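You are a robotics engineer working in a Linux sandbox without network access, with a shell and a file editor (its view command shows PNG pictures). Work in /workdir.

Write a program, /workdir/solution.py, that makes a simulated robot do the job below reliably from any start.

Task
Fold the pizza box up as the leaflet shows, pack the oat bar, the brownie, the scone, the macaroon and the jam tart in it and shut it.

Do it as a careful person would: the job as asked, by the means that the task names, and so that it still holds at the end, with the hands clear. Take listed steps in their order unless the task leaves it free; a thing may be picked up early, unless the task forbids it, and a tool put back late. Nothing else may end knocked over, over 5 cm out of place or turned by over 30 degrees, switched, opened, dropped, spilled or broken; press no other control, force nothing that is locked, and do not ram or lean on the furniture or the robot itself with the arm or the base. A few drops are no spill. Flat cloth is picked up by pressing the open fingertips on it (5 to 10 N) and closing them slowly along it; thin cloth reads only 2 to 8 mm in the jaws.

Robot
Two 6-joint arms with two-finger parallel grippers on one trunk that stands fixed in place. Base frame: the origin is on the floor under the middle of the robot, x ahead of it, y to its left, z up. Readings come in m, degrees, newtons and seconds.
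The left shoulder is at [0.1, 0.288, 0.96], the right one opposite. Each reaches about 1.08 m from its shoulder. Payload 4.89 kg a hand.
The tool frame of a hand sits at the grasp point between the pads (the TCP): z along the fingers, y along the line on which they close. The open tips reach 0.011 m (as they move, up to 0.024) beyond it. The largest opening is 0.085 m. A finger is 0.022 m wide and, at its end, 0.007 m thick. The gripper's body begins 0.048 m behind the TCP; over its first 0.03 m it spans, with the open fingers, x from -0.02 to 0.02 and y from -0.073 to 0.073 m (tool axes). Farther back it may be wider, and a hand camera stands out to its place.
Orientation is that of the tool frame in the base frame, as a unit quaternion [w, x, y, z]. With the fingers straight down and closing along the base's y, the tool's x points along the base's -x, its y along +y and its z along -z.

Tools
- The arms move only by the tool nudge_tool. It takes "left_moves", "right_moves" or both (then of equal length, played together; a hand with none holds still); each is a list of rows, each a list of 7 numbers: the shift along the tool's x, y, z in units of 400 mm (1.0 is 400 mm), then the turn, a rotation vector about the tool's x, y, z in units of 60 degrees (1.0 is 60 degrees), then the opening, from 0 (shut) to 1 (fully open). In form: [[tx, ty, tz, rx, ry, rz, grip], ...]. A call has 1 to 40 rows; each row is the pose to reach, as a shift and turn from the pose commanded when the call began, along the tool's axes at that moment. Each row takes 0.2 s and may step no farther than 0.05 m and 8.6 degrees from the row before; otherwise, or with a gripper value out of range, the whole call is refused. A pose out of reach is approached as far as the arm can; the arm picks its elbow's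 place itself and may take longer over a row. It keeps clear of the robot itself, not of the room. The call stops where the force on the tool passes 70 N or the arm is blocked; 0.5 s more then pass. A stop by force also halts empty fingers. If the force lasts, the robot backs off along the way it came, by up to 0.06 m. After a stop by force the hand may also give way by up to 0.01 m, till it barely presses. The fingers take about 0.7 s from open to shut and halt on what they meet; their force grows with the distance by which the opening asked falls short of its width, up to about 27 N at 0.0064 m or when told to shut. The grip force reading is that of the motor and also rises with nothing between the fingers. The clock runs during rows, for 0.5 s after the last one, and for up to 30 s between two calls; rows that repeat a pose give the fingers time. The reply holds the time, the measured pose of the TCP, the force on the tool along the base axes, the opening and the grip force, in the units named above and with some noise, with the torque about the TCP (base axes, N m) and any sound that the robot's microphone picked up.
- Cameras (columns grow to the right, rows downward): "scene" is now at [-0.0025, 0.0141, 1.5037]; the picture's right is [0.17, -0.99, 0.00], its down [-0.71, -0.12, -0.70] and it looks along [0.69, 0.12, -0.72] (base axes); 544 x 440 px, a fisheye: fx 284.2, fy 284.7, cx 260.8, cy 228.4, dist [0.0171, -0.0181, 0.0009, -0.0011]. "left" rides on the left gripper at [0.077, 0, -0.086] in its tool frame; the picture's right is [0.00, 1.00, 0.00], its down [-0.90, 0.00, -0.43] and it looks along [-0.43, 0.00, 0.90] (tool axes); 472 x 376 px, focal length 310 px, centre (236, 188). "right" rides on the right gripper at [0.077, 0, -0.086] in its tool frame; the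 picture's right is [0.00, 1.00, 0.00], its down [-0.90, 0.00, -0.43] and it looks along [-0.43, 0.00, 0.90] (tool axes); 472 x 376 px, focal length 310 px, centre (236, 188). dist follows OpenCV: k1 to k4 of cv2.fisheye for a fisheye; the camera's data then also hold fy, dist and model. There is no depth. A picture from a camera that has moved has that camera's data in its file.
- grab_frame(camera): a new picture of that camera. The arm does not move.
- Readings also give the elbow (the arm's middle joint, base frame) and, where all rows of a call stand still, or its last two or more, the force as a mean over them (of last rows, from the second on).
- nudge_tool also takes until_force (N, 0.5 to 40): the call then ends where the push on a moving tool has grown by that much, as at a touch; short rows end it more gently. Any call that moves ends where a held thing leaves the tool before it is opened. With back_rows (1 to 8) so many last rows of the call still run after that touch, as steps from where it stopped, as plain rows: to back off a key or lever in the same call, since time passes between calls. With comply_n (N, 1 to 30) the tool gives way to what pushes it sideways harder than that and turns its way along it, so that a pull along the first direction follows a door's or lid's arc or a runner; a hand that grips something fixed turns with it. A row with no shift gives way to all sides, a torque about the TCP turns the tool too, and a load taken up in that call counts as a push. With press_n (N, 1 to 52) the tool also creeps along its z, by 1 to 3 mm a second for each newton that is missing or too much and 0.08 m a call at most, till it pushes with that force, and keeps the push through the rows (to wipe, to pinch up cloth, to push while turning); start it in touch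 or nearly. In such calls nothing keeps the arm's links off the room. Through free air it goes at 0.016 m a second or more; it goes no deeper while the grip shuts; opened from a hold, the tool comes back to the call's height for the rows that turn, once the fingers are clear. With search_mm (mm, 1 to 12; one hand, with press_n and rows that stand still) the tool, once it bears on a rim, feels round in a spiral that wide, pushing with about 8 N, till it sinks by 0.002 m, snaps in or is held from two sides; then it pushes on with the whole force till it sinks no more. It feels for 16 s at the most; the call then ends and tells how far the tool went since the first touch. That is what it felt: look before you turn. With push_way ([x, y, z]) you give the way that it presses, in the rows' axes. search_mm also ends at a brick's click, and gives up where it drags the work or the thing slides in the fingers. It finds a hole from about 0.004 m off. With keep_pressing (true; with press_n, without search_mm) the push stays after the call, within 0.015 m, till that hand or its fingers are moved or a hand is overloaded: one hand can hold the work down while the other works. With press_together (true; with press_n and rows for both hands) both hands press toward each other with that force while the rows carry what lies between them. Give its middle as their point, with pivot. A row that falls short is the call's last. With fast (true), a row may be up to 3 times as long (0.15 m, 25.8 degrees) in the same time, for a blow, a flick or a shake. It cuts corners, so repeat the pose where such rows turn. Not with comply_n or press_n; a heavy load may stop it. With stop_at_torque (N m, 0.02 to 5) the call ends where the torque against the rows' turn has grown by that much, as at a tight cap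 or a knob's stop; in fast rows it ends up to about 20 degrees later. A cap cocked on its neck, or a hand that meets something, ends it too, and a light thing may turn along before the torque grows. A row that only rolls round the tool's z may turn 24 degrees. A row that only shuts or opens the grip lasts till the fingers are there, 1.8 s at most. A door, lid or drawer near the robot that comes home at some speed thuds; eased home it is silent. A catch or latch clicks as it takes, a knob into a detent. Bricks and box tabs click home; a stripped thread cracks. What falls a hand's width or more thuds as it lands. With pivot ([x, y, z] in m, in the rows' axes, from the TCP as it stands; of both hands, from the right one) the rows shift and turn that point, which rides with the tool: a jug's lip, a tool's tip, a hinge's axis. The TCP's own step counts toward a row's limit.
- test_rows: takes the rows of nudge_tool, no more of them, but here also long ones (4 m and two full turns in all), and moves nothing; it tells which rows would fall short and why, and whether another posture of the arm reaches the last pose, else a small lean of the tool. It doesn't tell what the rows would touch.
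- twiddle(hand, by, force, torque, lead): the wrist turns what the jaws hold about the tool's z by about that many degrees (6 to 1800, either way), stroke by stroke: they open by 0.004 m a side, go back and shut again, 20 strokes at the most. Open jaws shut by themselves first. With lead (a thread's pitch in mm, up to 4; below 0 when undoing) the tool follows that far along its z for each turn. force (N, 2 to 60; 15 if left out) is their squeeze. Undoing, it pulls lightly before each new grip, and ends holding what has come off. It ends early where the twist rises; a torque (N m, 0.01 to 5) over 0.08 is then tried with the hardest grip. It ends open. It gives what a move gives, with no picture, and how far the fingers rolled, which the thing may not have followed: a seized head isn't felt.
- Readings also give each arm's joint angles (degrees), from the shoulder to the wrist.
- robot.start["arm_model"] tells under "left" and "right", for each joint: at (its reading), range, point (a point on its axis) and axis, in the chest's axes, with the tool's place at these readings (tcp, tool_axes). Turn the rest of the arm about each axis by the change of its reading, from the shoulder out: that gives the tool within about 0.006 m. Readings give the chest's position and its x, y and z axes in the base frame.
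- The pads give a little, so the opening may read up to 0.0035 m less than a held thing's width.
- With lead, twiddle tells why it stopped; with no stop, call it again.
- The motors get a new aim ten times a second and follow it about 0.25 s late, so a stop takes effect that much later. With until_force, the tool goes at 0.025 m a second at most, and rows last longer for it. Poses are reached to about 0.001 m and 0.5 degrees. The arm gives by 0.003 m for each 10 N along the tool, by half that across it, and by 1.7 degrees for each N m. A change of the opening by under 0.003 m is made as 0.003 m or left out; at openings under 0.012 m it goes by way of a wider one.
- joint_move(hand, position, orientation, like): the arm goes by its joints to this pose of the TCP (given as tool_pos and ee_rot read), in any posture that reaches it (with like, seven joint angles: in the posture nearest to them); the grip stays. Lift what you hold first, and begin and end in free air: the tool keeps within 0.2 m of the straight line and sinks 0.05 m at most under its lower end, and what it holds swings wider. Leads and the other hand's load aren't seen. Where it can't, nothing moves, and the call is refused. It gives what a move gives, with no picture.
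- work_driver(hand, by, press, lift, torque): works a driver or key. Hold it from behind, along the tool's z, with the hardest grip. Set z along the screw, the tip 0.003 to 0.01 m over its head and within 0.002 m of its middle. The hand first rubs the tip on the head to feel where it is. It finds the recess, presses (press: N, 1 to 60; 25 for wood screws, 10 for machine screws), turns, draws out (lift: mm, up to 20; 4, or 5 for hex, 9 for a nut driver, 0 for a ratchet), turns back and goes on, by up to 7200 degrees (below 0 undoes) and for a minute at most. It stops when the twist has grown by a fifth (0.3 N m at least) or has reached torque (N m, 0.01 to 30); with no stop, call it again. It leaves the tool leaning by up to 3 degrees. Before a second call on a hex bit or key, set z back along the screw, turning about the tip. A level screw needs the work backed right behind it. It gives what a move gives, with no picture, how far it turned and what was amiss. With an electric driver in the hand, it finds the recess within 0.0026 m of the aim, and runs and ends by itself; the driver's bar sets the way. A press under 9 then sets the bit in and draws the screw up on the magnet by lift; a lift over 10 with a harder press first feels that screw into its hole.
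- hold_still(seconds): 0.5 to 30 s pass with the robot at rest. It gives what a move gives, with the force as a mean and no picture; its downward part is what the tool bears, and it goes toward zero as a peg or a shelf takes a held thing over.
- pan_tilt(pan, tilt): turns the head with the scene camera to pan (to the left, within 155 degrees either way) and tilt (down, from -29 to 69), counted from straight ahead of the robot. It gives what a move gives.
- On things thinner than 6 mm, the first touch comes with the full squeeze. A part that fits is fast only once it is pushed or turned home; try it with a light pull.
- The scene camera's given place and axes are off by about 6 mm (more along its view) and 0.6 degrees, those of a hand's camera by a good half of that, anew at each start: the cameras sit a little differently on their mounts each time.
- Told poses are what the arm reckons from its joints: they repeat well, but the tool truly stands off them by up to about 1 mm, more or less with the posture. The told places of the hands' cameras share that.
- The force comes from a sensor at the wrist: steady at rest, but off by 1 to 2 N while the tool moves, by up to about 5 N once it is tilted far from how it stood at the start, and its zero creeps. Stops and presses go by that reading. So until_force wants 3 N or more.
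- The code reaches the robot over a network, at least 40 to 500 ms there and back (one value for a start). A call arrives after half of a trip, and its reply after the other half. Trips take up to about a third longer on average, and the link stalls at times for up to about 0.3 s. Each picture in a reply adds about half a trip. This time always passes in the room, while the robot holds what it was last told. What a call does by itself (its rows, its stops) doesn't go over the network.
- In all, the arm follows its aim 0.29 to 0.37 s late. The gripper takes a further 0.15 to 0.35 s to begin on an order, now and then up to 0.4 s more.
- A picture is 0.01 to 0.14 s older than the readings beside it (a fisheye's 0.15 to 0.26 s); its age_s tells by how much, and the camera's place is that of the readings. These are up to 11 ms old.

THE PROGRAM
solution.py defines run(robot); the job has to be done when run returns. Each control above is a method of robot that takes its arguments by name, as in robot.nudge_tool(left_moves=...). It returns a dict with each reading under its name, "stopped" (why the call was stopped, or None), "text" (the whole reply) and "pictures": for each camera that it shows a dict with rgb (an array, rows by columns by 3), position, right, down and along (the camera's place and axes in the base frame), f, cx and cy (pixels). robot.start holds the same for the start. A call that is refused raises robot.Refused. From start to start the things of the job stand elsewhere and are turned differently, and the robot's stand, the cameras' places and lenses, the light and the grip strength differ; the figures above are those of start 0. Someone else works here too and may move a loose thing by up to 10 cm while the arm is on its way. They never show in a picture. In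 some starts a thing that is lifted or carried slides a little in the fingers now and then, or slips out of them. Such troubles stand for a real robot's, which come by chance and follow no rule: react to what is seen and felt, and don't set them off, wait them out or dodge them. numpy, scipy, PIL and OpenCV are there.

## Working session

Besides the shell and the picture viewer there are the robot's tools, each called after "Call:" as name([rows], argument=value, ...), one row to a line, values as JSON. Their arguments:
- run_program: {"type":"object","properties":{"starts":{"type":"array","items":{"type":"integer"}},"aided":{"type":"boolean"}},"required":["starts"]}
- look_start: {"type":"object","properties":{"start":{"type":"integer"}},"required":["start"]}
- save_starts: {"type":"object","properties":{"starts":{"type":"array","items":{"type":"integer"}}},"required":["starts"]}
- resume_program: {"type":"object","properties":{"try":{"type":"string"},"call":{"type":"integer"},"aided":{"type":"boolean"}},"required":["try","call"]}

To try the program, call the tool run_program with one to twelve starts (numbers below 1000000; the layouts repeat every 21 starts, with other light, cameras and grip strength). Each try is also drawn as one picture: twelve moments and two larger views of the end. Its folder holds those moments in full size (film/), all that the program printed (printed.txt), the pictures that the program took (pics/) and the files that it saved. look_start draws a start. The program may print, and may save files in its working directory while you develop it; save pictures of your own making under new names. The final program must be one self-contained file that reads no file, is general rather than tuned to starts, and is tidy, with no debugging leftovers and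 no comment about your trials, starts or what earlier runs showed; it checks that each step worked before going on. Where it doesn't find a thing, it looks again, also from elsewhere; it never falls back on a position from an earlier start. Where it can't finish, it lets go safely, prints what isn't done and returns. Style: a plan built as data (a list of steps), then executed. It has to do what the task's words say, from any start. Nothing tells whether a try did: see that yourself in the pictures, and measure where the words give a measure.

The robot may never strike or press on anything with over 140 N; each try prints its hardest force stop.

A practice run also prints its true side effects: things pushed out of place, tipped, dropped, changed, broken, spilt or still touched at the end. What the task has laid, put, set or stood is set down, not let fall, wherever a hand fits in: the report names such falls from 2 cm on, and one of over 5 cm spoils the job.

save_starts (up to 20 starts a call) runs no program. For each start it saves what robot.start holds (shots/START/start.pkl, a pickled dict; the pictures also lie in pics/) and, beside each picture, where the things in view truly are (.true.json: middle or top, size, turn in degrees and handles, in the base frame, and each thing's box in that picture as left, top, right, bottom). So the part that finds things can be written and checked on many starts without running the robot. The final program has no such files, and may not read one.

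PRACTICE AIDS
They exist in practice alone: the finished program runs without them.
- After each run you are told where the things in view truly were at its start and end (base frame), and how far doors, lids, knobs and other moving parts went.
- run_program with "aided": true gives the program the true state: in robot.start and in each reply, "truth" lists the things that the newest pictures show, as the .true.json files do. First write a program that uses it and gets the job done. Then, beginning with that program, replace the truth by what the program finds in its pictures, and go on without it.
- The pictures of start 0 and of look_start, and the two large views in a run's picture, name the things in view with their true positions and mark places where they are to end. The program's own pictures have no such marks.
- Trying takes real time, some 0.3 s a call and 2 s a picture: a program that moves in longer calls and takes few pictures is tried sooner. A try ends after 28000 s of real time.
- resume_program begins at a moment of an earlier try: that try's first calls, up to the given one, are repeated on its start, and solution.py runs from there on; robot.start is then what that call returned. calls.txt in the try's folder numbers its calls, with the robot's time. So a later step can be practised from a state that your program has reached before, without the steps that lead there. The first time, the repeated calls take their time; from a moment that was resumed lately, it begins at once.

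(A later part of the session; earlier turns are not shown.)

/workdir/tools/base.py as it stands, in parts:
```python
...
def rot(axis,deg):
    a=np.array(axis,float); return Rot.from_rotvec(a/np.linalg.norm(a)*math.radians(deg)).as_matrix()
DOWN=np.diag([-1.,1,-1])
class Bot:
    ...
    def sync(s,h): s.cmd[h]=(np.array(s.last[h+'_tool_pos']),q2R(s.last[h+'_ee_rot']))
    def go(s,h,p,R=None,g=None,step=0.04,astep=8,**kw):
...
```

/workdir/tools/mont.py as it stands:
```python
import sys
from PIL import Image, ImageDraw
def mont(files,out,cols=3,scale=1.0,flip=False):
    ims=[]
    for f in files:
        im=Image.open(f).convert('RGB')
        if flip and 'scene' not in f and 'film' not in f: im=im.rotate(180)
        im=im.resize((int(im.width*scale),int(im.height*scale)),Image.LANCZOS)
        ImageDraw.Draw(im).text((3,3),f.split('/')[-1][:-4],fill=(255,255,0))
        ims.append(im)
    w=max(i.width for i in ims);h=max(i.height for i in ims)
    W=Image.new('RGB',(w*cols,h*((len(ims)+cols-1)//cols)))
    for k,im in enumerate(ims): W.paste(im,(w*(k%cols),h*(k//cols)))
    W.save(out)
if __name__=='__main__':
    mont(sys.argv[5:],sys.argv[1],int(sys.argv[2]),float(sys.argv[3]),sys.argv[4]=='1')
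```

View /workdir/view/a.png

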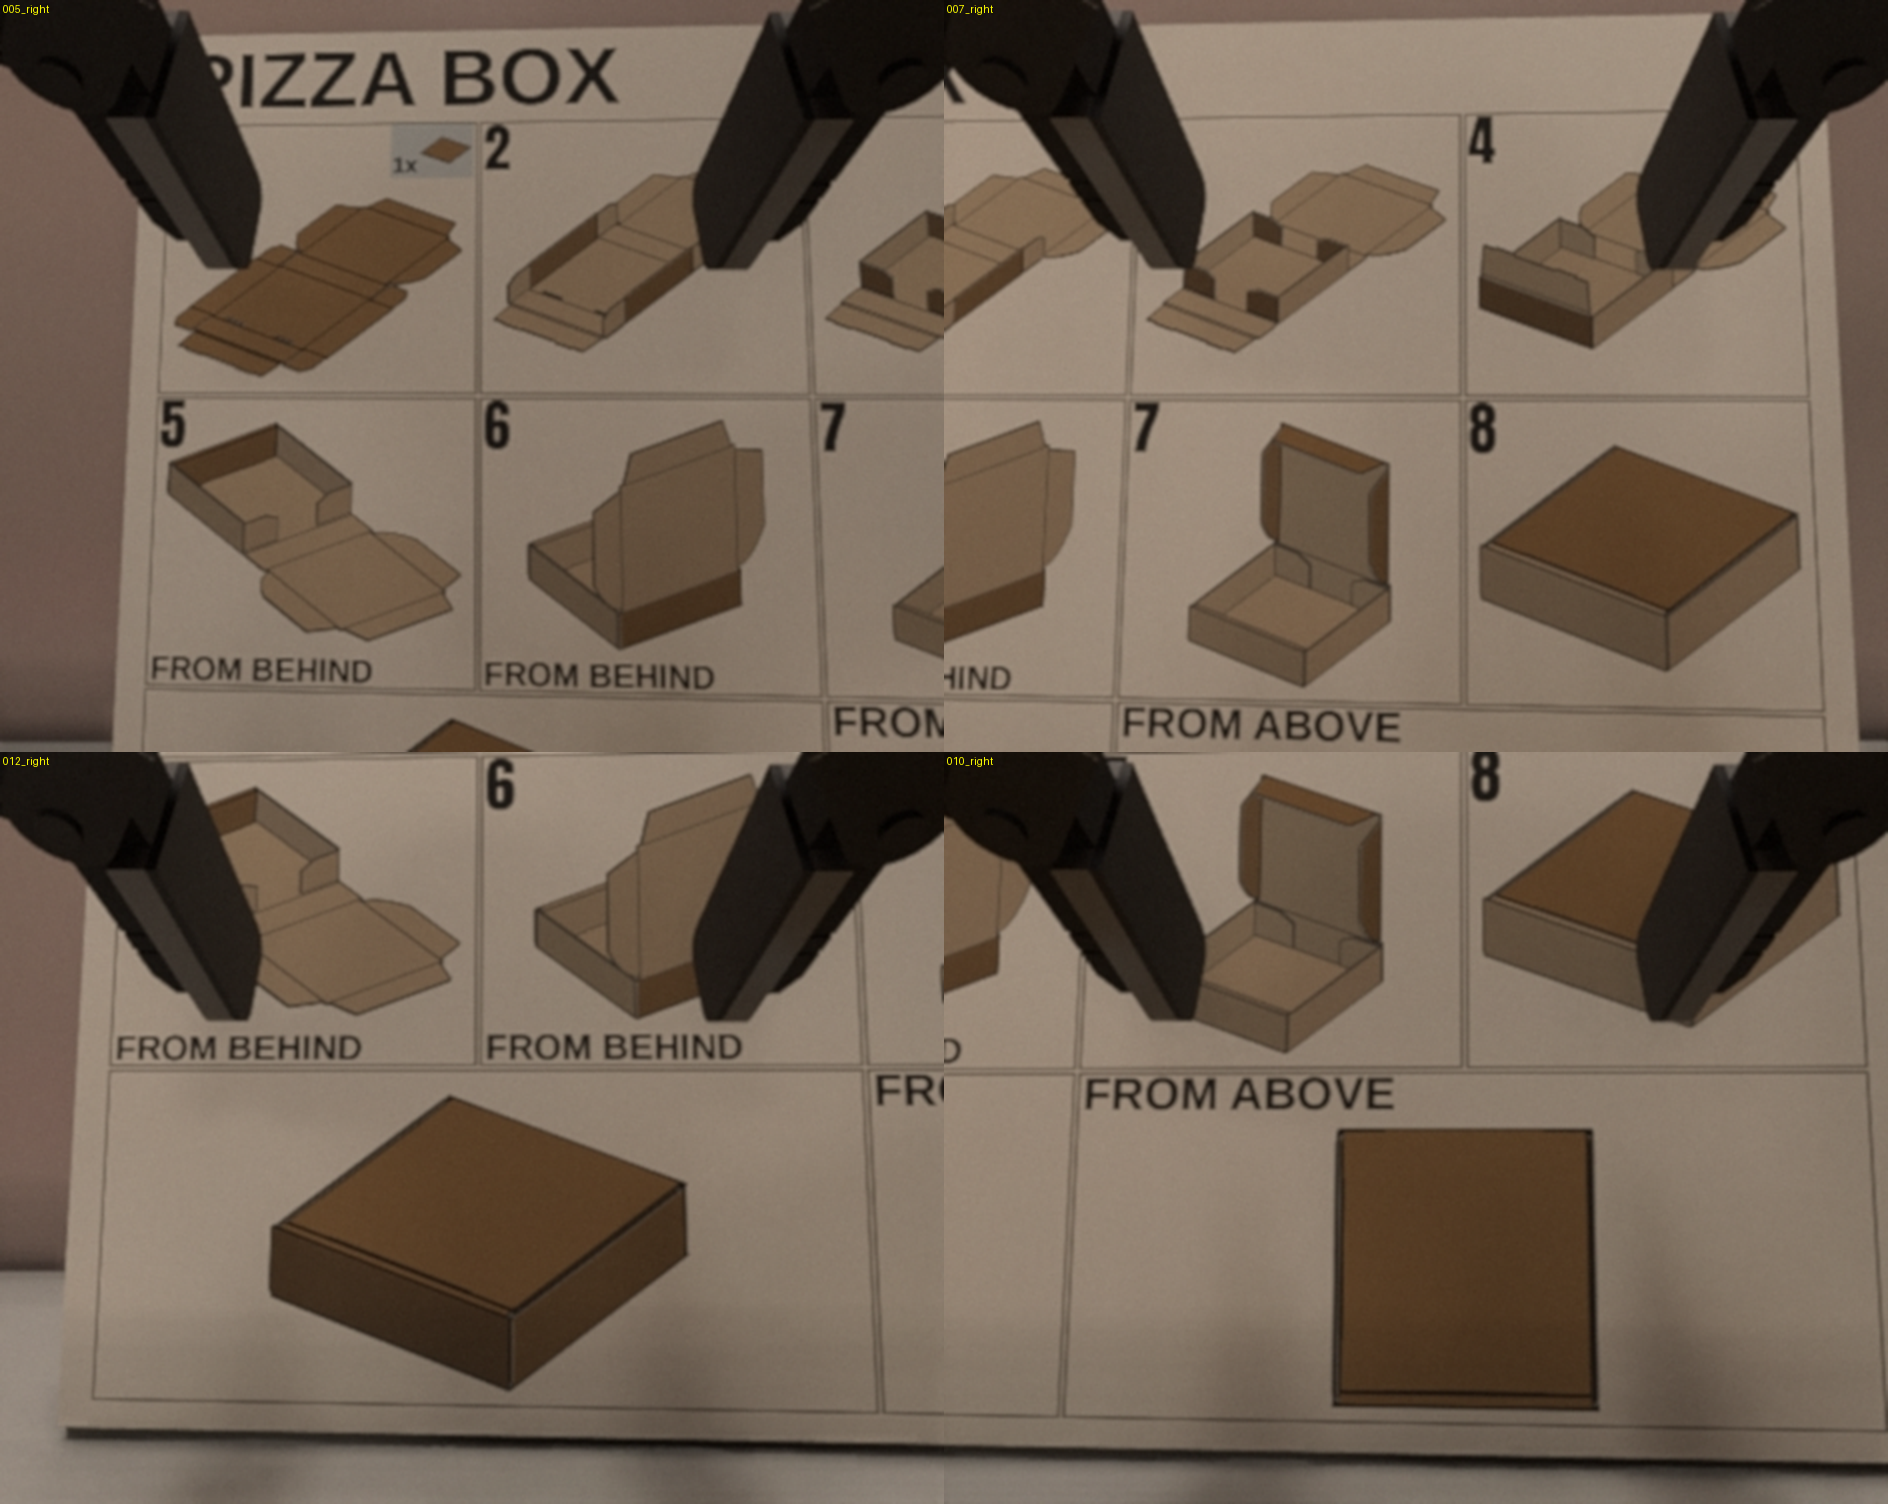

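View /workdir/view/b.png

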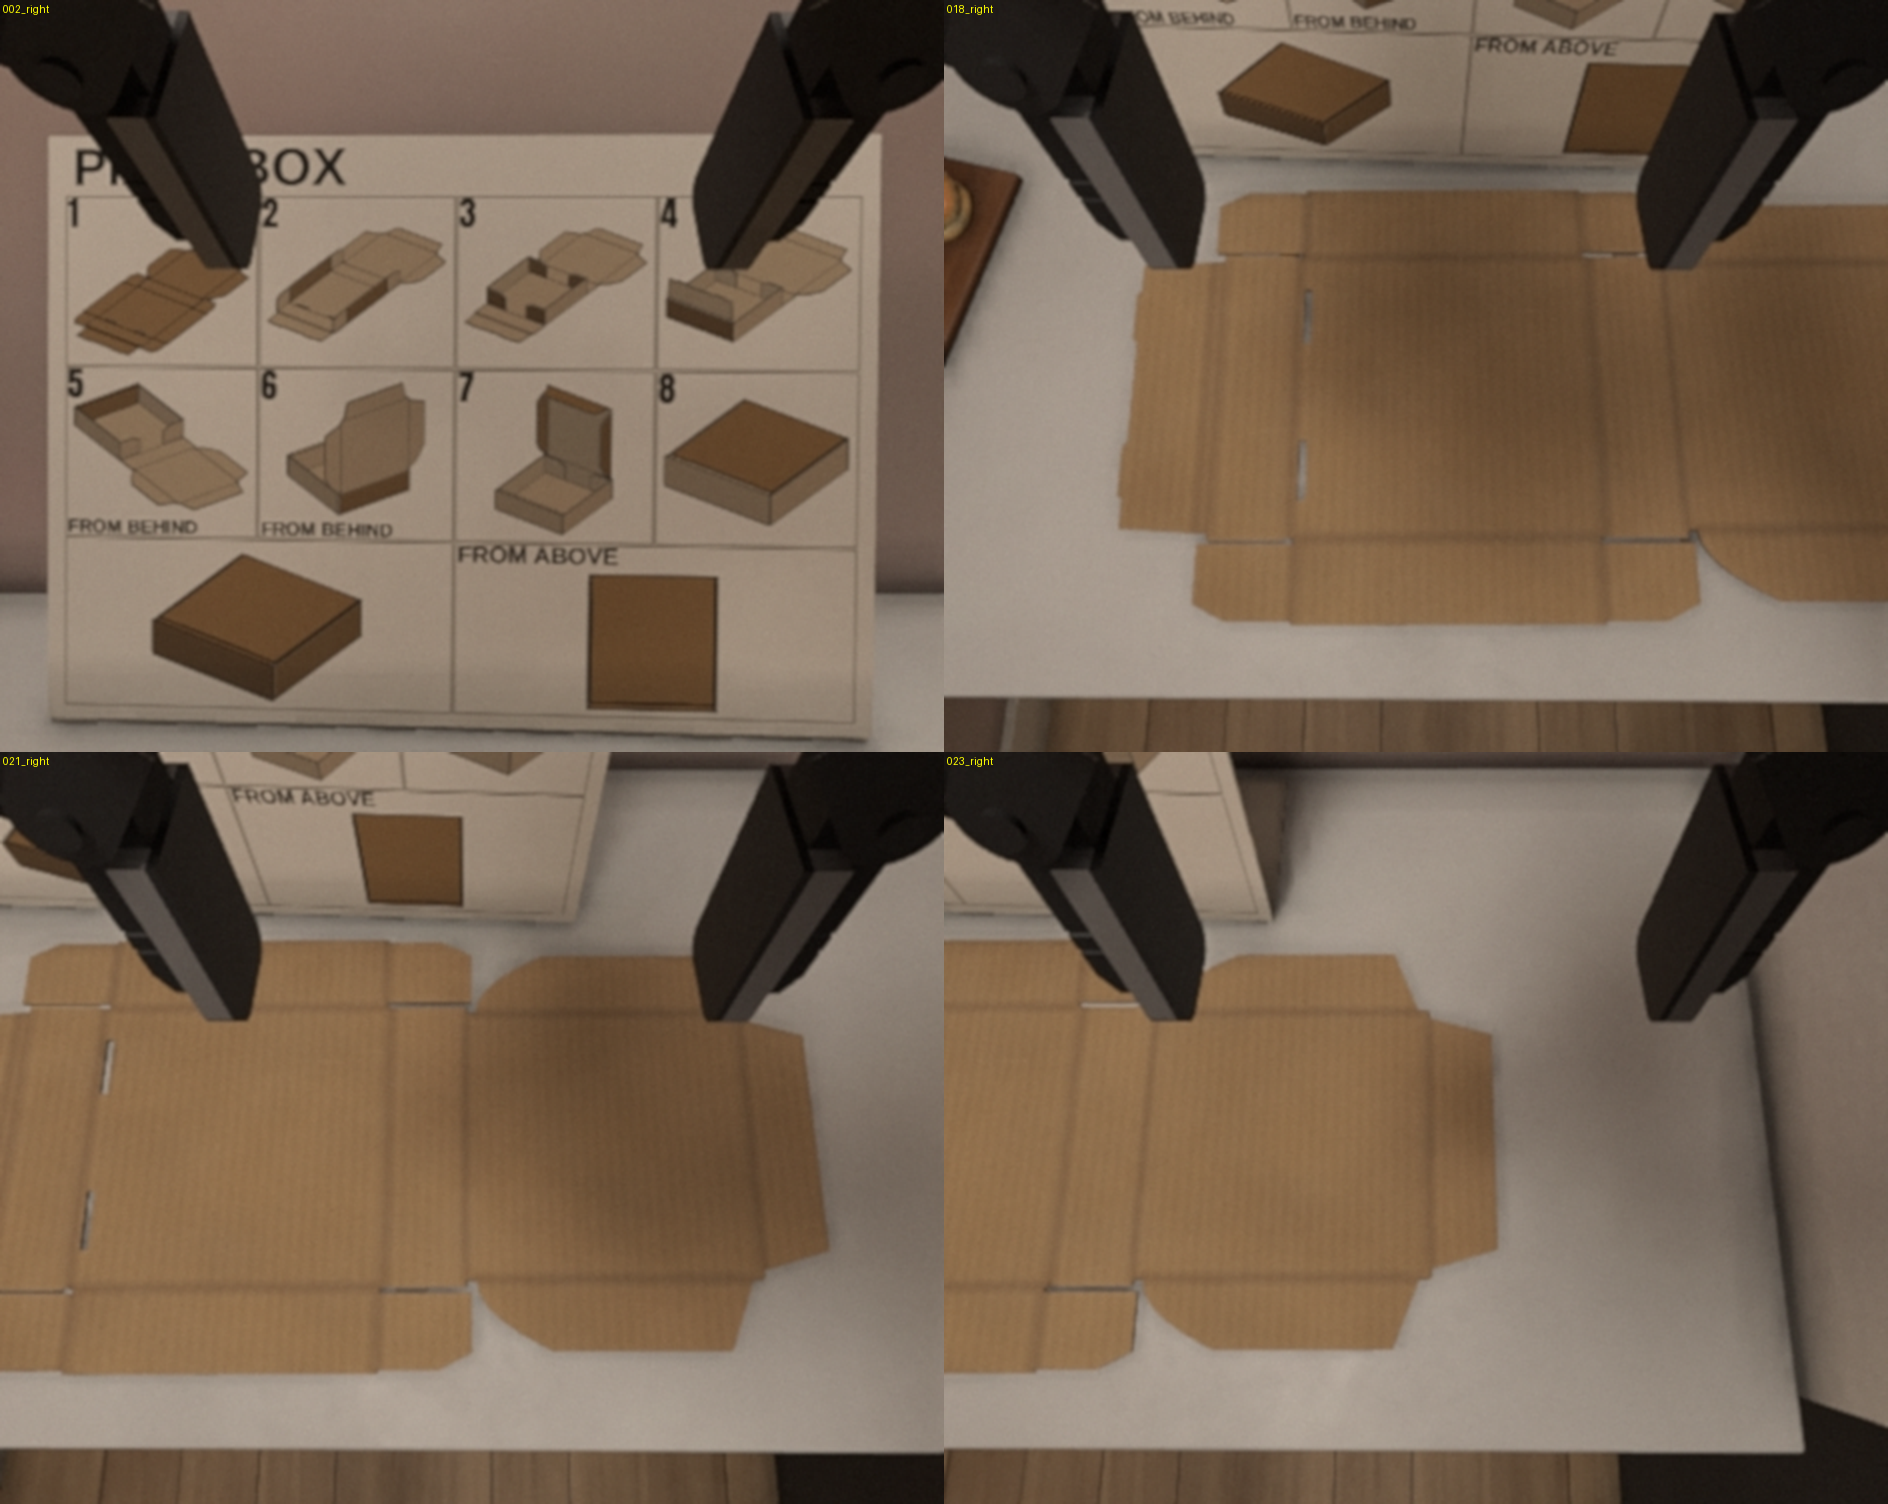

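```bash
cd /workdir; cat tools/base.py > solution.py; cat >> solution.py <<'E'
def run(robot):
    b=Bot(robot)
    b.go('left',[0.5,0.15,1.0],DOWN)
    # right camera looks along +y horizontally
    Rz=rot([0,0,1],90)
    R=Rz@rot([0,1,0],-64.5)@DOWN
    b.go('right',[0.5,-0.10,1.09],Rz@DOWN)
    r=b.go('right',[0.5,-0.02,1.07],R); print(r['text'])
    for yaw in (0,90):
        for g in (1,0.5,0):
            r=b.go('left',[0.5,0.15,1.0],rot([0,0,1],yaw)@DOWN,g=g)
            r=robot.hold_still(seconds=1); print(r['left_tool_pos'],r['left_ee_rot'],r['left_gripper_width'],r['left_finger_force'])
            robot.grab_frame(camera='right')
    r=b.go('right',[0.5,-0.17,1.15],R); print(r['text'])
    robot.grab_frame(camera='right')
    r=b.go('left',[0.5,0.15,1.0],DOWN,g=1)
    robot.grab_frame(camera='right')
    r=b.go('left',[0.5,0.15,1.0],rot([0,0,1],-90)@DOWN,g=1)
    robot.grab_frame(camera='right')
    r=b.go('left',[0.5,0.15,1.0],g=0);robot.hold_still(seconds=1)
    robot.grab_frame(camera='left')
E
```

```text
(no output)
```

Call:
run_program(starts=[18])

```text
start 18: the program ran to its end; ended at 40 s after 30 calls; force stops 0; side effects: none; picture: runs/005_start18/film.png
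truly, at the start (base frame, m): pizza box middle [0.773, 0.007, 0.741], turned 179.0 degrees; oat bar middle [0.881, 0.526, 0.76], turned 84.0 degrees; pizza box inside top [0.773, 0.005, 0.743], turned 179.0 degrees; brownie middle [0.877, 0.426, 0.762], turned 4.0 degrees; scone middle [0.965, 0.561, 0.763], turned 18.0 degrees; macaroon middle [0.965, 0.473, 0.763], turned -92.0 degrees; jam tart middle [0.96, 0.385, 0.76], turned -92.0 degrees; pizza box right side middle [0.657, 0.01, 0.741], turned to 0.0 degrees (shut 90.0, open 0.0); pizza box right front ear middle [0.66, 0.133, 0.741], turned to -0.0 degrees (shut 90.0, open 0.0); pizza box right back ear middle [0.654, -0.111, 0.741], turned to 0.0 degrees (shut 90.0, open 0.0); pizza box front wall middle [0.776, 0.129, 0.741], turned to -0.0 degrees (shut 90.0, open 0.0); pizza box wall top middle [0.777, 0.157, 0.741], turned to -0.0 degrees (shut 90.0, open 0.0); pizza box back wall middle [0.77, -0.115, 0.741], turned to -0.0 degrees (shut 90.0, open 0.0); pizza box inner wall middle [0.778, 0.185, 0.741], turned to 0.0 degrees (shut 90.0, open 0.0); pizza box right lid wing middle [0.66, -0.232, 0.741], turned to 0.0 degrees (shut 90.0, open 0.0)
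truly, at the end (base frame, m): pizza box middle [0.773, 0.007, 0.741], turned 179.0 degrees; oat bar middle [0.881, 0.526, 0.76], turned 84.0 degrees; pizza box inside top [0.773, 0.005, 0.743], turned 179.0 degrees; brownie middle [0.877, 0.426, 0.762], turned 4.0 degrees; scone middle [0.965, 0.561, 0.763], turned 18.0 degrees; macaroon middle [0.965, 0.473, 0.763], turned -92.0 degrees; jam tart middle [0.96, 0.385, 0.76], turned -92.0 degrees; pizza box right front ear middle [0.66, 0.133, 0.741], turned to -0.0 degrees (shut 90.0, open 0.0); pizza box right side middle [0.657, 0.01, 0.741], turned to 0.0 degrees (shut 90.0, open 0.0); pizza box front wall middle [0.776, 0.129, 0.741], turned to -0.0 degrees (shut 90.0, open 0.0); pizza box wall top middle [0.777, 0.157, 0.741], turned to -0.0 degrees (shut 90.0, open 0.0); pizza box inner wall middle [0.778, 0.185, 0.741], turned to 0.0 degrees (shut 90.0, open 0.0); pizza box right back ear middle [0.654, -0.111, 0.741], turned to 0.0 degrees (shut 90.0, open 0.0); pizza box right lid wing middle [0.66, -0.232, 0.741], turned to 0.0 degrees (shut 90.0, open 0.0)
truly, parts that move: pizza box right side turns from 90 (shut) to 0 (open) degrees: 0 at the start, 0 to 0 on the way, 0 at the end; pizza box right front ear turns from 90 (shut) to 0 (open) degrees: -0 at the start, -0 to -0 on the way, -0 at the end; pizza box right back ear turns from 90 (shut) to 0 (open) degrees: 0 at the start, 0 to 0 on the way, 0 at the end; pizza box front wall turns from 90 (shut) to 0 (open) degrees: -0 at the start, -0 to -0 on the way, -0 at the end; pizza box wall top turns from 90 (shut) to 0 (open) degrees: -0 at the start, -0 to -0 on the way, -0 at the end; pizza box back wall turns from 90 (shut) to 0 (open) degrees: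 -0 at the start, -0 to -0 on the way, -0 at the end; pizza box inner wall turns from 90 (shut) to 0 (open) degrees: 0 at the start, 0 to 0 on the way, 0 at the end; pizza box right lid wing turns from 90 (shut) to 0 (open) degrees: 0 at the start, 0 to 0 on the way, 0 at the end
t: 8.2
left_tool_pos: [0.5, 0.1501, 1.0001]
left_ee_rot: [0.0, 0.0, 1.0, 0.0]
left_force: [0.2, -0.1, 0.2]
left_moment: [0.02, 0.02, 0.0]
left_gripper_width: 0.0851
left_finger_force: 0.0
left_joint angles: [16.5, 4.5, 0.0, 106.7, 111.1, 90.0, 16.4]
left_elbow: [0.09, 0.4041, 1.3839]
right_tool_pos: [0.5, -0.0198, 1.0709]
right_ee_rot: [-0.376, 0.6, -0.598, -0.376]
right_force: [2.5, 2.2, -1.1]
right_moment: [-0.01, 0.17, 0.31]
right_gripper_width: 0.0851
right_finger_force: 0.1
right_joint angles: [6.2, 5.5, 0.0, 120.0, 137.9, 26.5, -76.3]
right_elbow: [0.1, -0.409, 1.3829]
right joints allow a turn about the tool's z of: [250.0, -100.0]
chest position: [-0.0003, 0.0001, 0.9601]
chest axes: [[1.0, 0.0, 0.0001], [0.0, 1.0, 0.0], [-0.0001, 0.0, 1.0]]
head pan, tilt: [9.2, 40.2]
[0.5001, 0.1501, 1.0001] [0.0, 0.0, 1.0, 0.0] 0.0851 0.0
[0.5001, 0.1501, 1.0001] [0.0, 0.0, 1.0, 0.0] 0.0423 0.1
[0.5001, 0.1501, 1.0001] [0.0, 0.0, 1.0, 0.0] 0.0 21.5
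[0.5002, 0.15, 1.0004] [0.0, -0.705, 0.709, 0.001] 0.0851 0.0
[0.5002, 0.1499, 1.0004] [0.0, -0.706, 0.708, 0.001] 0.0431 0.0
[0.5002, 0.1499, 1.0004] [0.0, -0.706, 0.708, 0.001] 0.0 19.6
t: 29.9
left_tool_pos: [0.5003, 0.1499, 1.0005]
left_ee_rot: [-0.001, -0.706, 0.708, 0.001]
left_force: [0.2, 0.0, 0.3]
left_moment: [0.0, 0.03, -0.02]
left_gripper_width: 0.0
left_finger_force: 20.0
left_joint angles: [16.5, 4.5, 0.0, 106.6, 111.0, 90.0, 106.3]
left_elbow: [0.09, 0.4041, 1.3839]
right_tool_pos: [0.4999, -0.1697, 1.151]
right_ee_rot: [0.378, -0.598, 0.598, 0.377]
right_force: [1.9, 2.8, -1.3]
right_moment: [0.01, 0.14, 0.21]
right_gripper_width: 0.0851
right_finger_force: 0.1
right_joint angles: [-13.6, -7.2, 0.0, 109.4, 76.2, 28.6, -119.1]
right_elbow: [0.0099, -0.4009, 1.3819]
right joints allow a turn about the tool's z of: [290.0, -50.0]
chest position: [-0.0002, 0.0001, 0.9601]
chest axes: [[1.0, -0.0001, 0.0], [0.0001, 1.0, 0.0], [0.0, 0.0, 1.0]]
head pan, tilt: [9.2, 40.2]
```

```bash
cd /workdir; P=runs/005_start18/pics; ls $P; python3 tools/mont.py view/a.png 3 1.4 1 $(ls $P/*_right.png | tail -n +2) $(ls $P/*_left.png | tail -n 1)
```

```text
000_left.json
000_left.png
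000_right.json
000_right.png
000_scene.json
000_scene.png
007_right.json
007_right.png
011_right.json
011_right.png
014_right.json
014_right.png
018_right.json
018_right.png
021_right.json
021_right.png
025_right.json
025_right.png
027_right.json
027_right.png
030_right.json
030_right.png
032_right.json
032_right.png
036_left.json
036_left.png
```

View /workdir/view/a.png

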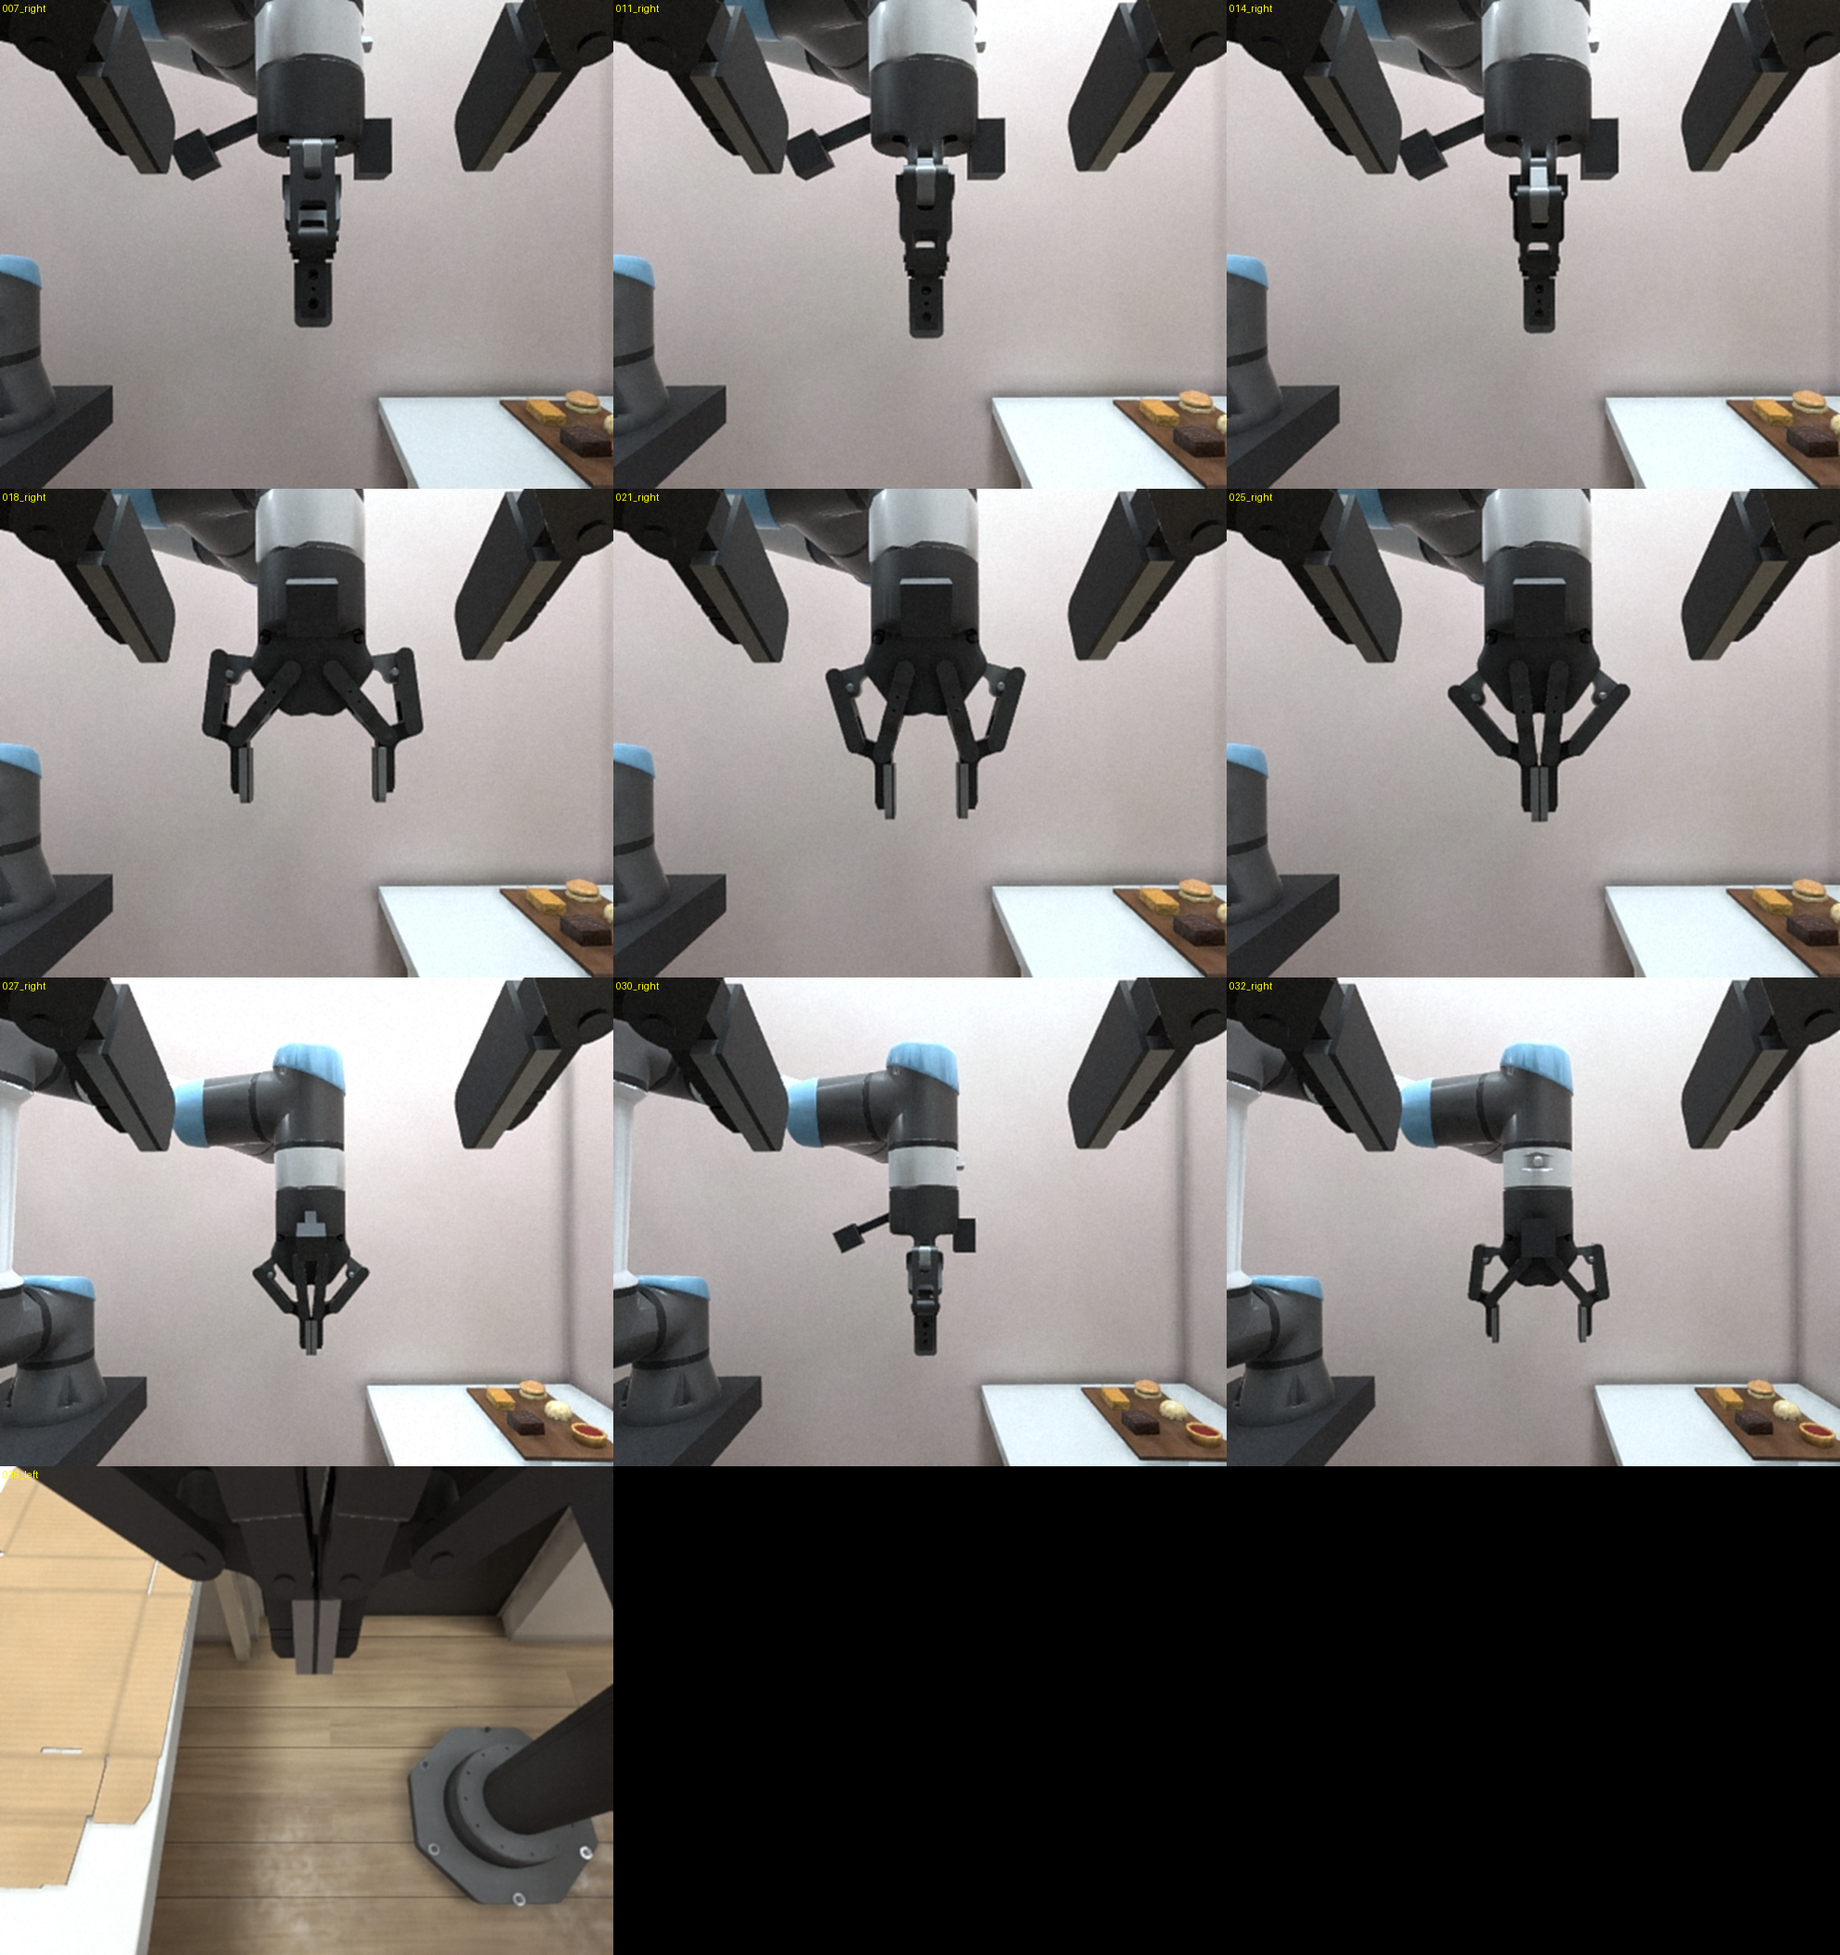

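```bash
cd /workdir; cat >> tools/base.py <<'E'
    def path(s,h,poses,step=0.04,astep=8,**kw):
        p0,R0=s.cmd[h]; rows=[]; pp,RR=p0,R0; gg=s.grip[h]
        for q in poses:
            p=np.array(q[0],float); R=RR if len(q)<2 or q[1] is None else q[1]; g=q[2] if len(q)>2 else gg
            rv=Rot.from_matrix(RR.T@R).as_rotvec()
            n=max(1,math.ceil(np.linalg.norm(p-pp)/step),math.ceil(np.degrees(np.linalg.norm(rv))/astep))
            for k in range(1,n+1):
                pk=pp+(p-pp)*k/n; Rk=RR@Rot.from_rotvec(rv*k/n).as_matrix()
                rows.append([float(v) for v in list(R0.T@(pk-p0)/0.4)+list(np.degrees(Rot.from_matrix(R0.T@Rk).as_rotvec())/60)+[g]])
            pp,RR,gg=p,R,g
        s.last=s.r.nudge_tool(**{h+'_moves':rows},**kw)
        s.cmd[h]=(pp,RR); s.grip[h]=gg
        if s.last['stopped']: s.sync(h)
        return s.last
    def say(s,tag=''):
        r=s.last
        ex=[l for l in r['text'].split('\n') if not l.startswith(('t:','left_','right_','chest','head','left joints','right joints'))]
        print(tag,'t',r['t'],'L',r['left_tool_pos'],r['left_force'],'R',r['right_tool_pos'],r['right_force'],r['stopped'] or '',ex or '')
    def truth(s,cam='scene',tag=''):
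        r=s.r.grab_frame(camera=cam); T={t['name']:t for t in r.get('truth',[])}
        print('  TRUTH',tag,{k[10:]:v['now'] for k,v in T.items() if 'now' in v and abs(v['now'])>0.4},[(v['centre'],v['yaw'],v['tilt']) for k,v in T.items() if k=='pizza box'])
        return T
E
cat tools/base.py > solution.py; cat >> solution.py <<'E'
def run(robot):
    b=Bot(robot)
    C=np.array([0.763,0.003,0.74])
    RL=rot([1,0,0],-25)@DOWN
    b.go('right',[0.58,-0.05,0.85],DOWN,g=0); b.say()
    tip=C+[0.02,0.06,0.003]
    b.go('left',tip+[0,0,0.1]-RL[:,2]*0.024,RL,g=0); b.say()
    b.go('left',tip+[0,0,0.012]-RL[:,2]*0.024); b.say()
    b.go('left',tip+[0,0,-0.005]-RL[:,2]*0.024,until_force=4); b.say('touch')
    b.go('left',b.cmd['left'][0],press_n=12,keep_pressing=True,push_way=list(RL.T@[0,0,-1])); b.say('press'); b.sync('left')
    e=C+[-0.1405-0.011,-0.03,0.024]
    b.go('right',e+[-0.006,0,0.008]); b.say()
    b.go('right',e+[-0.006,0,-0.005],until_force=4); b.say('table')
    z=b.last['right_tool_pos'][2]
    e[2]=z+0.0015
    b.go('right',e+[-0.006,0,0]); b.say()
    b.go('right',e+[0.004,0,0],until_force=4); b.say('edge')
    b.truth()
    p=b.cmd['right'][0].copy(); L=0.049
    for a in (5,10,20,30,45,60):
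        b.go('right',p+[L*(1-math.cos(math.radians(a)))+0.0005+a*0.00003,0,L*math.sin(math.radians(a))*(1 if a<35 else 0.7)],step=0.005); b.say(a)
        b.truth()
    H=C+[-0.0915,-0.03,0.0015]
    def at(a,r=0.035):
        a=math.radians(a); return H+[-r*math.cos(a)-0.0015*math.sin(a)-0.011,0,r*math.sin(a)-0.0015*math.cos(a)+0.024]
    for a in (90,110,130,150):
        b.path('right',[(at(x),) for x in np.arange(a-20,a+1,10)],step=0.01); b.say(a)
        b.truth(tag='held')
        b.path('right',[(at(x),) for x in np.arange(a,a-30,-10)]+[(at(a-30)+[-0.03,0,0],)],step=0.01); b.say('back')
        b.truth(tag='released')
    robot.hold_still(seconds=20); b.truth(tag='later')
    robot.grab_frame(camera='right');robot.grab_frame(camera='left')
E
```

```text
(no output)
```

Call:
run_program(starts=[10], aided=true)

```text
start 10: the program ran to its end; ended at 63 s after 42 calls; force stops 0; side effects: bake box is still touched; picture: runs/006_start10/film.png
truly, at the start (base frame, m): pizza box middle [0.763, 0.003, 0.741], turned -180.0 degrees; oat bar middle [0.866, 0.435, 0.76], turned -18.0 degrees; pizza box inside top [0.763, 0.001, 0.743], turned -180.0 degrees; brownie middle [0.769, 0.458, 0.762], turned -98.0 degrees; scone middle [0.883, 0.345, 0.763], turned -84.0 degrees; macaroon middle [0.797, 0.363, 0.763], turned 166.0 degrees; jam tart middle [0.712, 0.386, 0.76], turned 166.0 degrees; pizza box right back ear middle [0.648, -0.119, 0.741], turned to 0.0 degrees (shut 90.0, open 0.0); pizza box right side middle [0.647, 0.002, 0.741], turned to 0.0 degrees (shut 90.0, open 0.0); pizza box right lid wing middle [0.658, -0.24, 0.741], turned to 0.0 degrees (shut 90.0, open 0.0); pizza box back wall middle [0.764, -0.119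, 0.741], turned to -0.0 degrees (shut 90.0, open 0.0); pizza box right front ear middle [0.646, 0.124, 0.741], turned to -0.0 degrees (shut 90.0, open 0.0); pizza box lid middle [0.765, -0.236, 0.741], turned to 0.0 degrees (shut 90.0, open 0.0); pizza box front wall middle [0.763, 0.124, 0.741], turned to -0.0 degrees (shut 90.0, open 0.0); serving board middle [0.807, 0.406, 0.745], turned -104.0 degrees
truly, at the end (base frame, m): pizza box middle [0.766, 0.003, 0.741], turned -179.0 degrees; pizza box inside top [0.766, 0.001, 0.743], turned -179.0 degrees; pizza box front wall middle [0.764, 0.124, 0.741], turned to 0.0 degrees (shut 90.0, open 0.0); pizza box right side middle [0.649, 0.001, 0.741], turned to 0.0 degrees (shut 90.0, open 0.0); pizza box wall top middle [0.763, 0.153, 0.742], turned to -0.0 degrees (shut 90.0, open 0.0); pizza box right back ear middle [0.651, -0.12, 0.742], turned to 0.0 degrees (shut 90.0, open 0.0); pizza box inner wall middle [0.763, 0.181, 0.742], turned to -0.0 degrees (shut 90.0, open 0.0); pizza box left side middle [0.882, 0.004, 0.742], turned to 0.0 degrees (shut 90.0, open 0.0); pizza box right front ear middle [0.647, 0.123, 0.742], turned to 0.0 degrees (shut 90.0, open 0.0); pizza box back wall middle [0.768, -0.119, 0.741], turned to 0.0 degrees (shut 90.0, open 0.0); pizza box left back ear middle [0.884, -0.117, 0.742], turned to 0.0 degrees (shut 90.0, open 0.0); leaflet middle [0.983, -0.011, 0.888], turned -92.0 degrees; pizza box right lid wing middle [0.663, -0.241, 0.742], turned to 0.0 degrees (shut 90.0, open 0.0); pizza box lid middle [0.769, -0.236, 0.742], turned to -0.0 degrees (shut 90.0, open 0.0); pizza box left lid wing middle [0.876, -0.237, 0.742], turned to 0.0 degrees (shut 90.0, open 0.0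); serving board middle [0.807, 0.406, 0.745], turned -104.0 degrees
truly, parts that move: pizza box right back ear turns from 90 (shut) to 0 (open) degrees: 0 at the start, 0 to 0 on the way, 0 at the end; pizza box right side turns from 90 (shut) to 0 (open) degrees: 0 at the start, 0 to 0 on the way, 0 at the end; pizza box right lid wing turns from 90 (shut) to 0 (open) degrees: 0 at the start, 0 to 0 on the way, 0 at the end; pizza box back wall turns from 90 (shut) to 0 (open) degrees: -0 at the start, -0 to -0 on the way, 0 at the end; pizza box right front ear turns from 90 (shut) to 0 (open) degrees: -0 at the start, -0 to -0 on the way, 0 at the end; pizza box lid turns from 90 (shut) to 0 (open) degrees: 0 at the start, 0 to 0 on the way, -0 at the end; pizza box front wall turns from 90 (shut) to 0 (open) degrees: -0 at the start, -0 to -0 on the way, 0 at the end; pizza box wall top turns from 90 (shut) to 0 (open) degrees: -0 at the start, -0 to -0 on the way, -0 at the end
ded pose now lies on the row's line, as far along as the tool got ["stopped in row 1 (right hand): the force on the tool changed by as much as was asked; the commanded pose now lies on the row's line, as far along as the tool got"]
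  TRUTH  {} [([0.766, 0.003, 0.741], -179.0, 0)]
5 t 15.4 L [0.7848, 0.0746, 0.7651] [2.2, 2.0, 10.9] R [0.6119, -0.0271, 0.7689] [-0.2, 0.4, -0.8]  
  TRUTH  {} [([0.766, 0.003, 0.741], -179.0, 0)]
10 t 16.7 L [0.7847, 0.0746, 0.7651] [1.9, 2.8, 12.6] R [0.6128, -0.0278, 0.7734] [-0.2, 0.6, -0.4]  
  TRUTH  {} [([0.766, 0.003, 0.741], -179.0, 0)]
20 t 18.1 L [0.7847, 0.0746, 0.7651] [1.6, 2.2, 12.7] R [0.6155, -0.0269, 0.7811] [-0.7, 0.4, 0.0]  
  TRUTH  {} [([0.766, 0.003, 0.741], -179.0, 0)]
30 t 19.5 L [0.7847, 0.0746, 0.7651] [1.5, 2.0, 13.0] R [0.6192, -0.0278, 0.7886] [-0.4, 0.4, -0.4]  
  TRUTH  {} [([0.766, 0.003, 0.741], -179.0, 0)]
45 t 20.9 L [0.7847, 0.0746, 0.7651] [1.4, 2.5, 12.7] R [0.6274, -0.0271, 0.7884] [-0.7, 0.2, 0.2]  
  TRUTH  {} [([0.766, 0.003, 0.741], -179.0, 0)]
60 t 22.5 L [0.7847, 0.0745, 0.7651] [1.5, 2.2, 12.6] R [0.6382, -0.0273, 0.794] [-0.4, -0.7, -0.6]  
  TRUTH  {} [([0.766, 0.003, 0.741], -179.0, 0)]
90 t 24.1 L [0.7847, 0.0745, 0.7651] [1.1, 2.1, 12.9] R [0.6586, -0.0271, 0.8008] [-0.9, -0.4, -0.4]  
  TRUTH held {} [([0.766, 0.003, 0.741], -179.0, 0)]
back t 26.5 L [0.7847, 0.0745, 0.7651] [1.7, 2.3, 12.8] R [0.6114, -0.0267, 0.795] [0.2, 0.1, -0.4]  
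  TRUTH released {} [([0.766, 0.003, 0.741], -179.0, 0)]
110 t 29.0 L [0.7847, 0.0745, 0.7651] [1.1, 2.1, 13.1] R [0.6712, -0.027, 0.7983] [-0.1, -0.3, 0.3]  
  TRUTH held {} [([0.766, 0.003, 0.741], -179.0, 0)]
back t 31.4 L [0.7846, 0.0745, 0.7651] [1.3, 2.3, 12.6] R [0.6232, -0.0267, 0.7996] [-0.2, 0.4, -0.4]  
  TRUTH released {} [([0.766, 0.003, 0.741], -179.0, 0)]
130 t 33.8 L [0.7846, 0.0745, 0.7651] [1.4, 2.2, 13.2] R [0.6814, -0.0269, 0.7928] [-0.4, 0.5, 0.1]  
  TRUTH held {} [([0.766, 0.003, 0.741], -179.0, 0)]
back t 36.2 L [0.7846, 0.0745, 0.7651] [1.6, 2.0, 12.7] R [0.635, -0.0268, 0.8007] [0.3, 0.1, -0.2]  
  TRUTH released {} [([0.766, 0.003, 0.741], -179.0, 0)]
150 t 38.6 L [0.7846, 0.0745, 0.7651] [0.2, 1.8, 11.5] R [0.6899, -0.0266, 0.7837] [-0.4, -0.2, 0.4]  
  TRUTH held {} [([0.766, 0.003, 0.741], -179.0, 0)]
back t 41.0 L [0.7846, 0.0744, 0.7651] [-0.2, 1.8, 11.4] R [0.6465, -0.0265, 0.7967] [0.2, 0.8, -0.6]  
  TRUTH released {} [([0.766, 0.003, 0.741], -179.0, 0)]
  TRUTH later {} [([0.766, 0.003, 0.741], -179.0, 0)]
```

```bash
cd /workdir; head -12 runs/006_start10/printed.txt | cut -c1-400; cat runs/006_start10/calls.txt | head -14
```

```text
 t 1.9 L [0.4858, 0.3668, 1.0523] [0.0, 0.0, 0.0] R [0.5801, -0.0497, 0.8498] [0.0, 0.2, 0.6]  
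 t 5.2 L [0.7832, 0.0735, 0.8641] [-0.2, 1.0, 0.0] R [0.5802, -0.0502, 0.8499] [-0.5, -0.4, -0.3]  
 t 6.6 L [0.7834, 0.0736, 0.7765] [-0.3, 0.7, -0.5] R [0.5799, -0.0499, 0.8501] [-0.4, 0.1, 0.0]  
touch t 8.1 L [0.7834, 0.074, 0.7659] [0.1, 1.4, 1.5] R [0.5799, -0.0498, 0.8501] [-0.4, 0.5, -0.1] stopped in row 1 (left hand): the force on the tool changed by as much as was asked; the commanded pose now lies on the row's line, as far along as the tool got ["stopped in row 1 (left hand): the force on the tool changed by as much as was asked; the commanded pose now lies on the row's line, as fa
press t 9.1 L [0.7834, 0.0741, 0.7656] [-1.3, 1.6, 6.7] R [0.5797, -0.0498, 0.8502] [-0.5, 0.1, 0.0]  
 t 10.4 L [0.7835, 0.0742, 0.7652] [-3.3, 1.2, 12.3] R [0.6052, -0.0272, 0.7724] [-0.2, 0.0, -0.2]  
table t 11.9 L [0.7835, 0.0742, 0.7652] [-2.6, 2.0, 11.6] R [0.605, -0.0267, 0.7629] [-0.7, 0.6, 0.6] stopped in row 1 (right hand): the force on the tool changed by as much as was asked; the commanded pose now lies on the row's line, as far along as the tool got ["stopped in row 1 (right hand): the force on the tool changed by as much as was asked; the commanded pose now lies on the row's line, a
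 t 12.9 L [0.7835, 0.0741, 0.7652] [-2.7, 2.0, 11.5] R [0.605, -0.0273, 0.7645] [-0.1, 0.6, -0.3]  
edge t 14.2 L [0.7848, 0.0746, 0.7651] [1.3, 1.5, 10.4] R [0.6114, -0.0274, 0.7647] [0.1, 0.2, 0.1] stopped in row 1 (right hand): the force on the tool changed by as much as was asked; the commanded pose now lies on the row's line, as far along as the tool got ["stopped in row 1 (right hand): the force on the tool changed by as much as was asked; the commanded pose now lies on the row's line, as 
  TRUTH  {} [([0.766, 0.003, 0.741], -179.0, 0)]
5 t 15.4 L [0.7848, 0.0746, 0.7651] [2.2, 2.0, 10.9] R [0.6119, -0.0271, 0.7689] [-0.2, 0.4, -0.8]  
  TRUTH  {} [([0.766, 0.003, 0.741], -179.0, 0)]
1 1.9 s nudge_tool
2 5.2 s nudge_tool
3 6.6 s nudge_tool
4 8.1 s nudge_tool
5 9.1 s nudge_tool
6 10.4 s nudge_tool
7 11.9 s nudge_tool
8 12.9 s nudge_tool
9 14.2 s nudge_tool
10 14.4 s grab_frame
11 15.4 s nudge_tool
12 15.6 s grab_frame
13 16.7 s nudge_tool
14 16.8 s grab_frame
```

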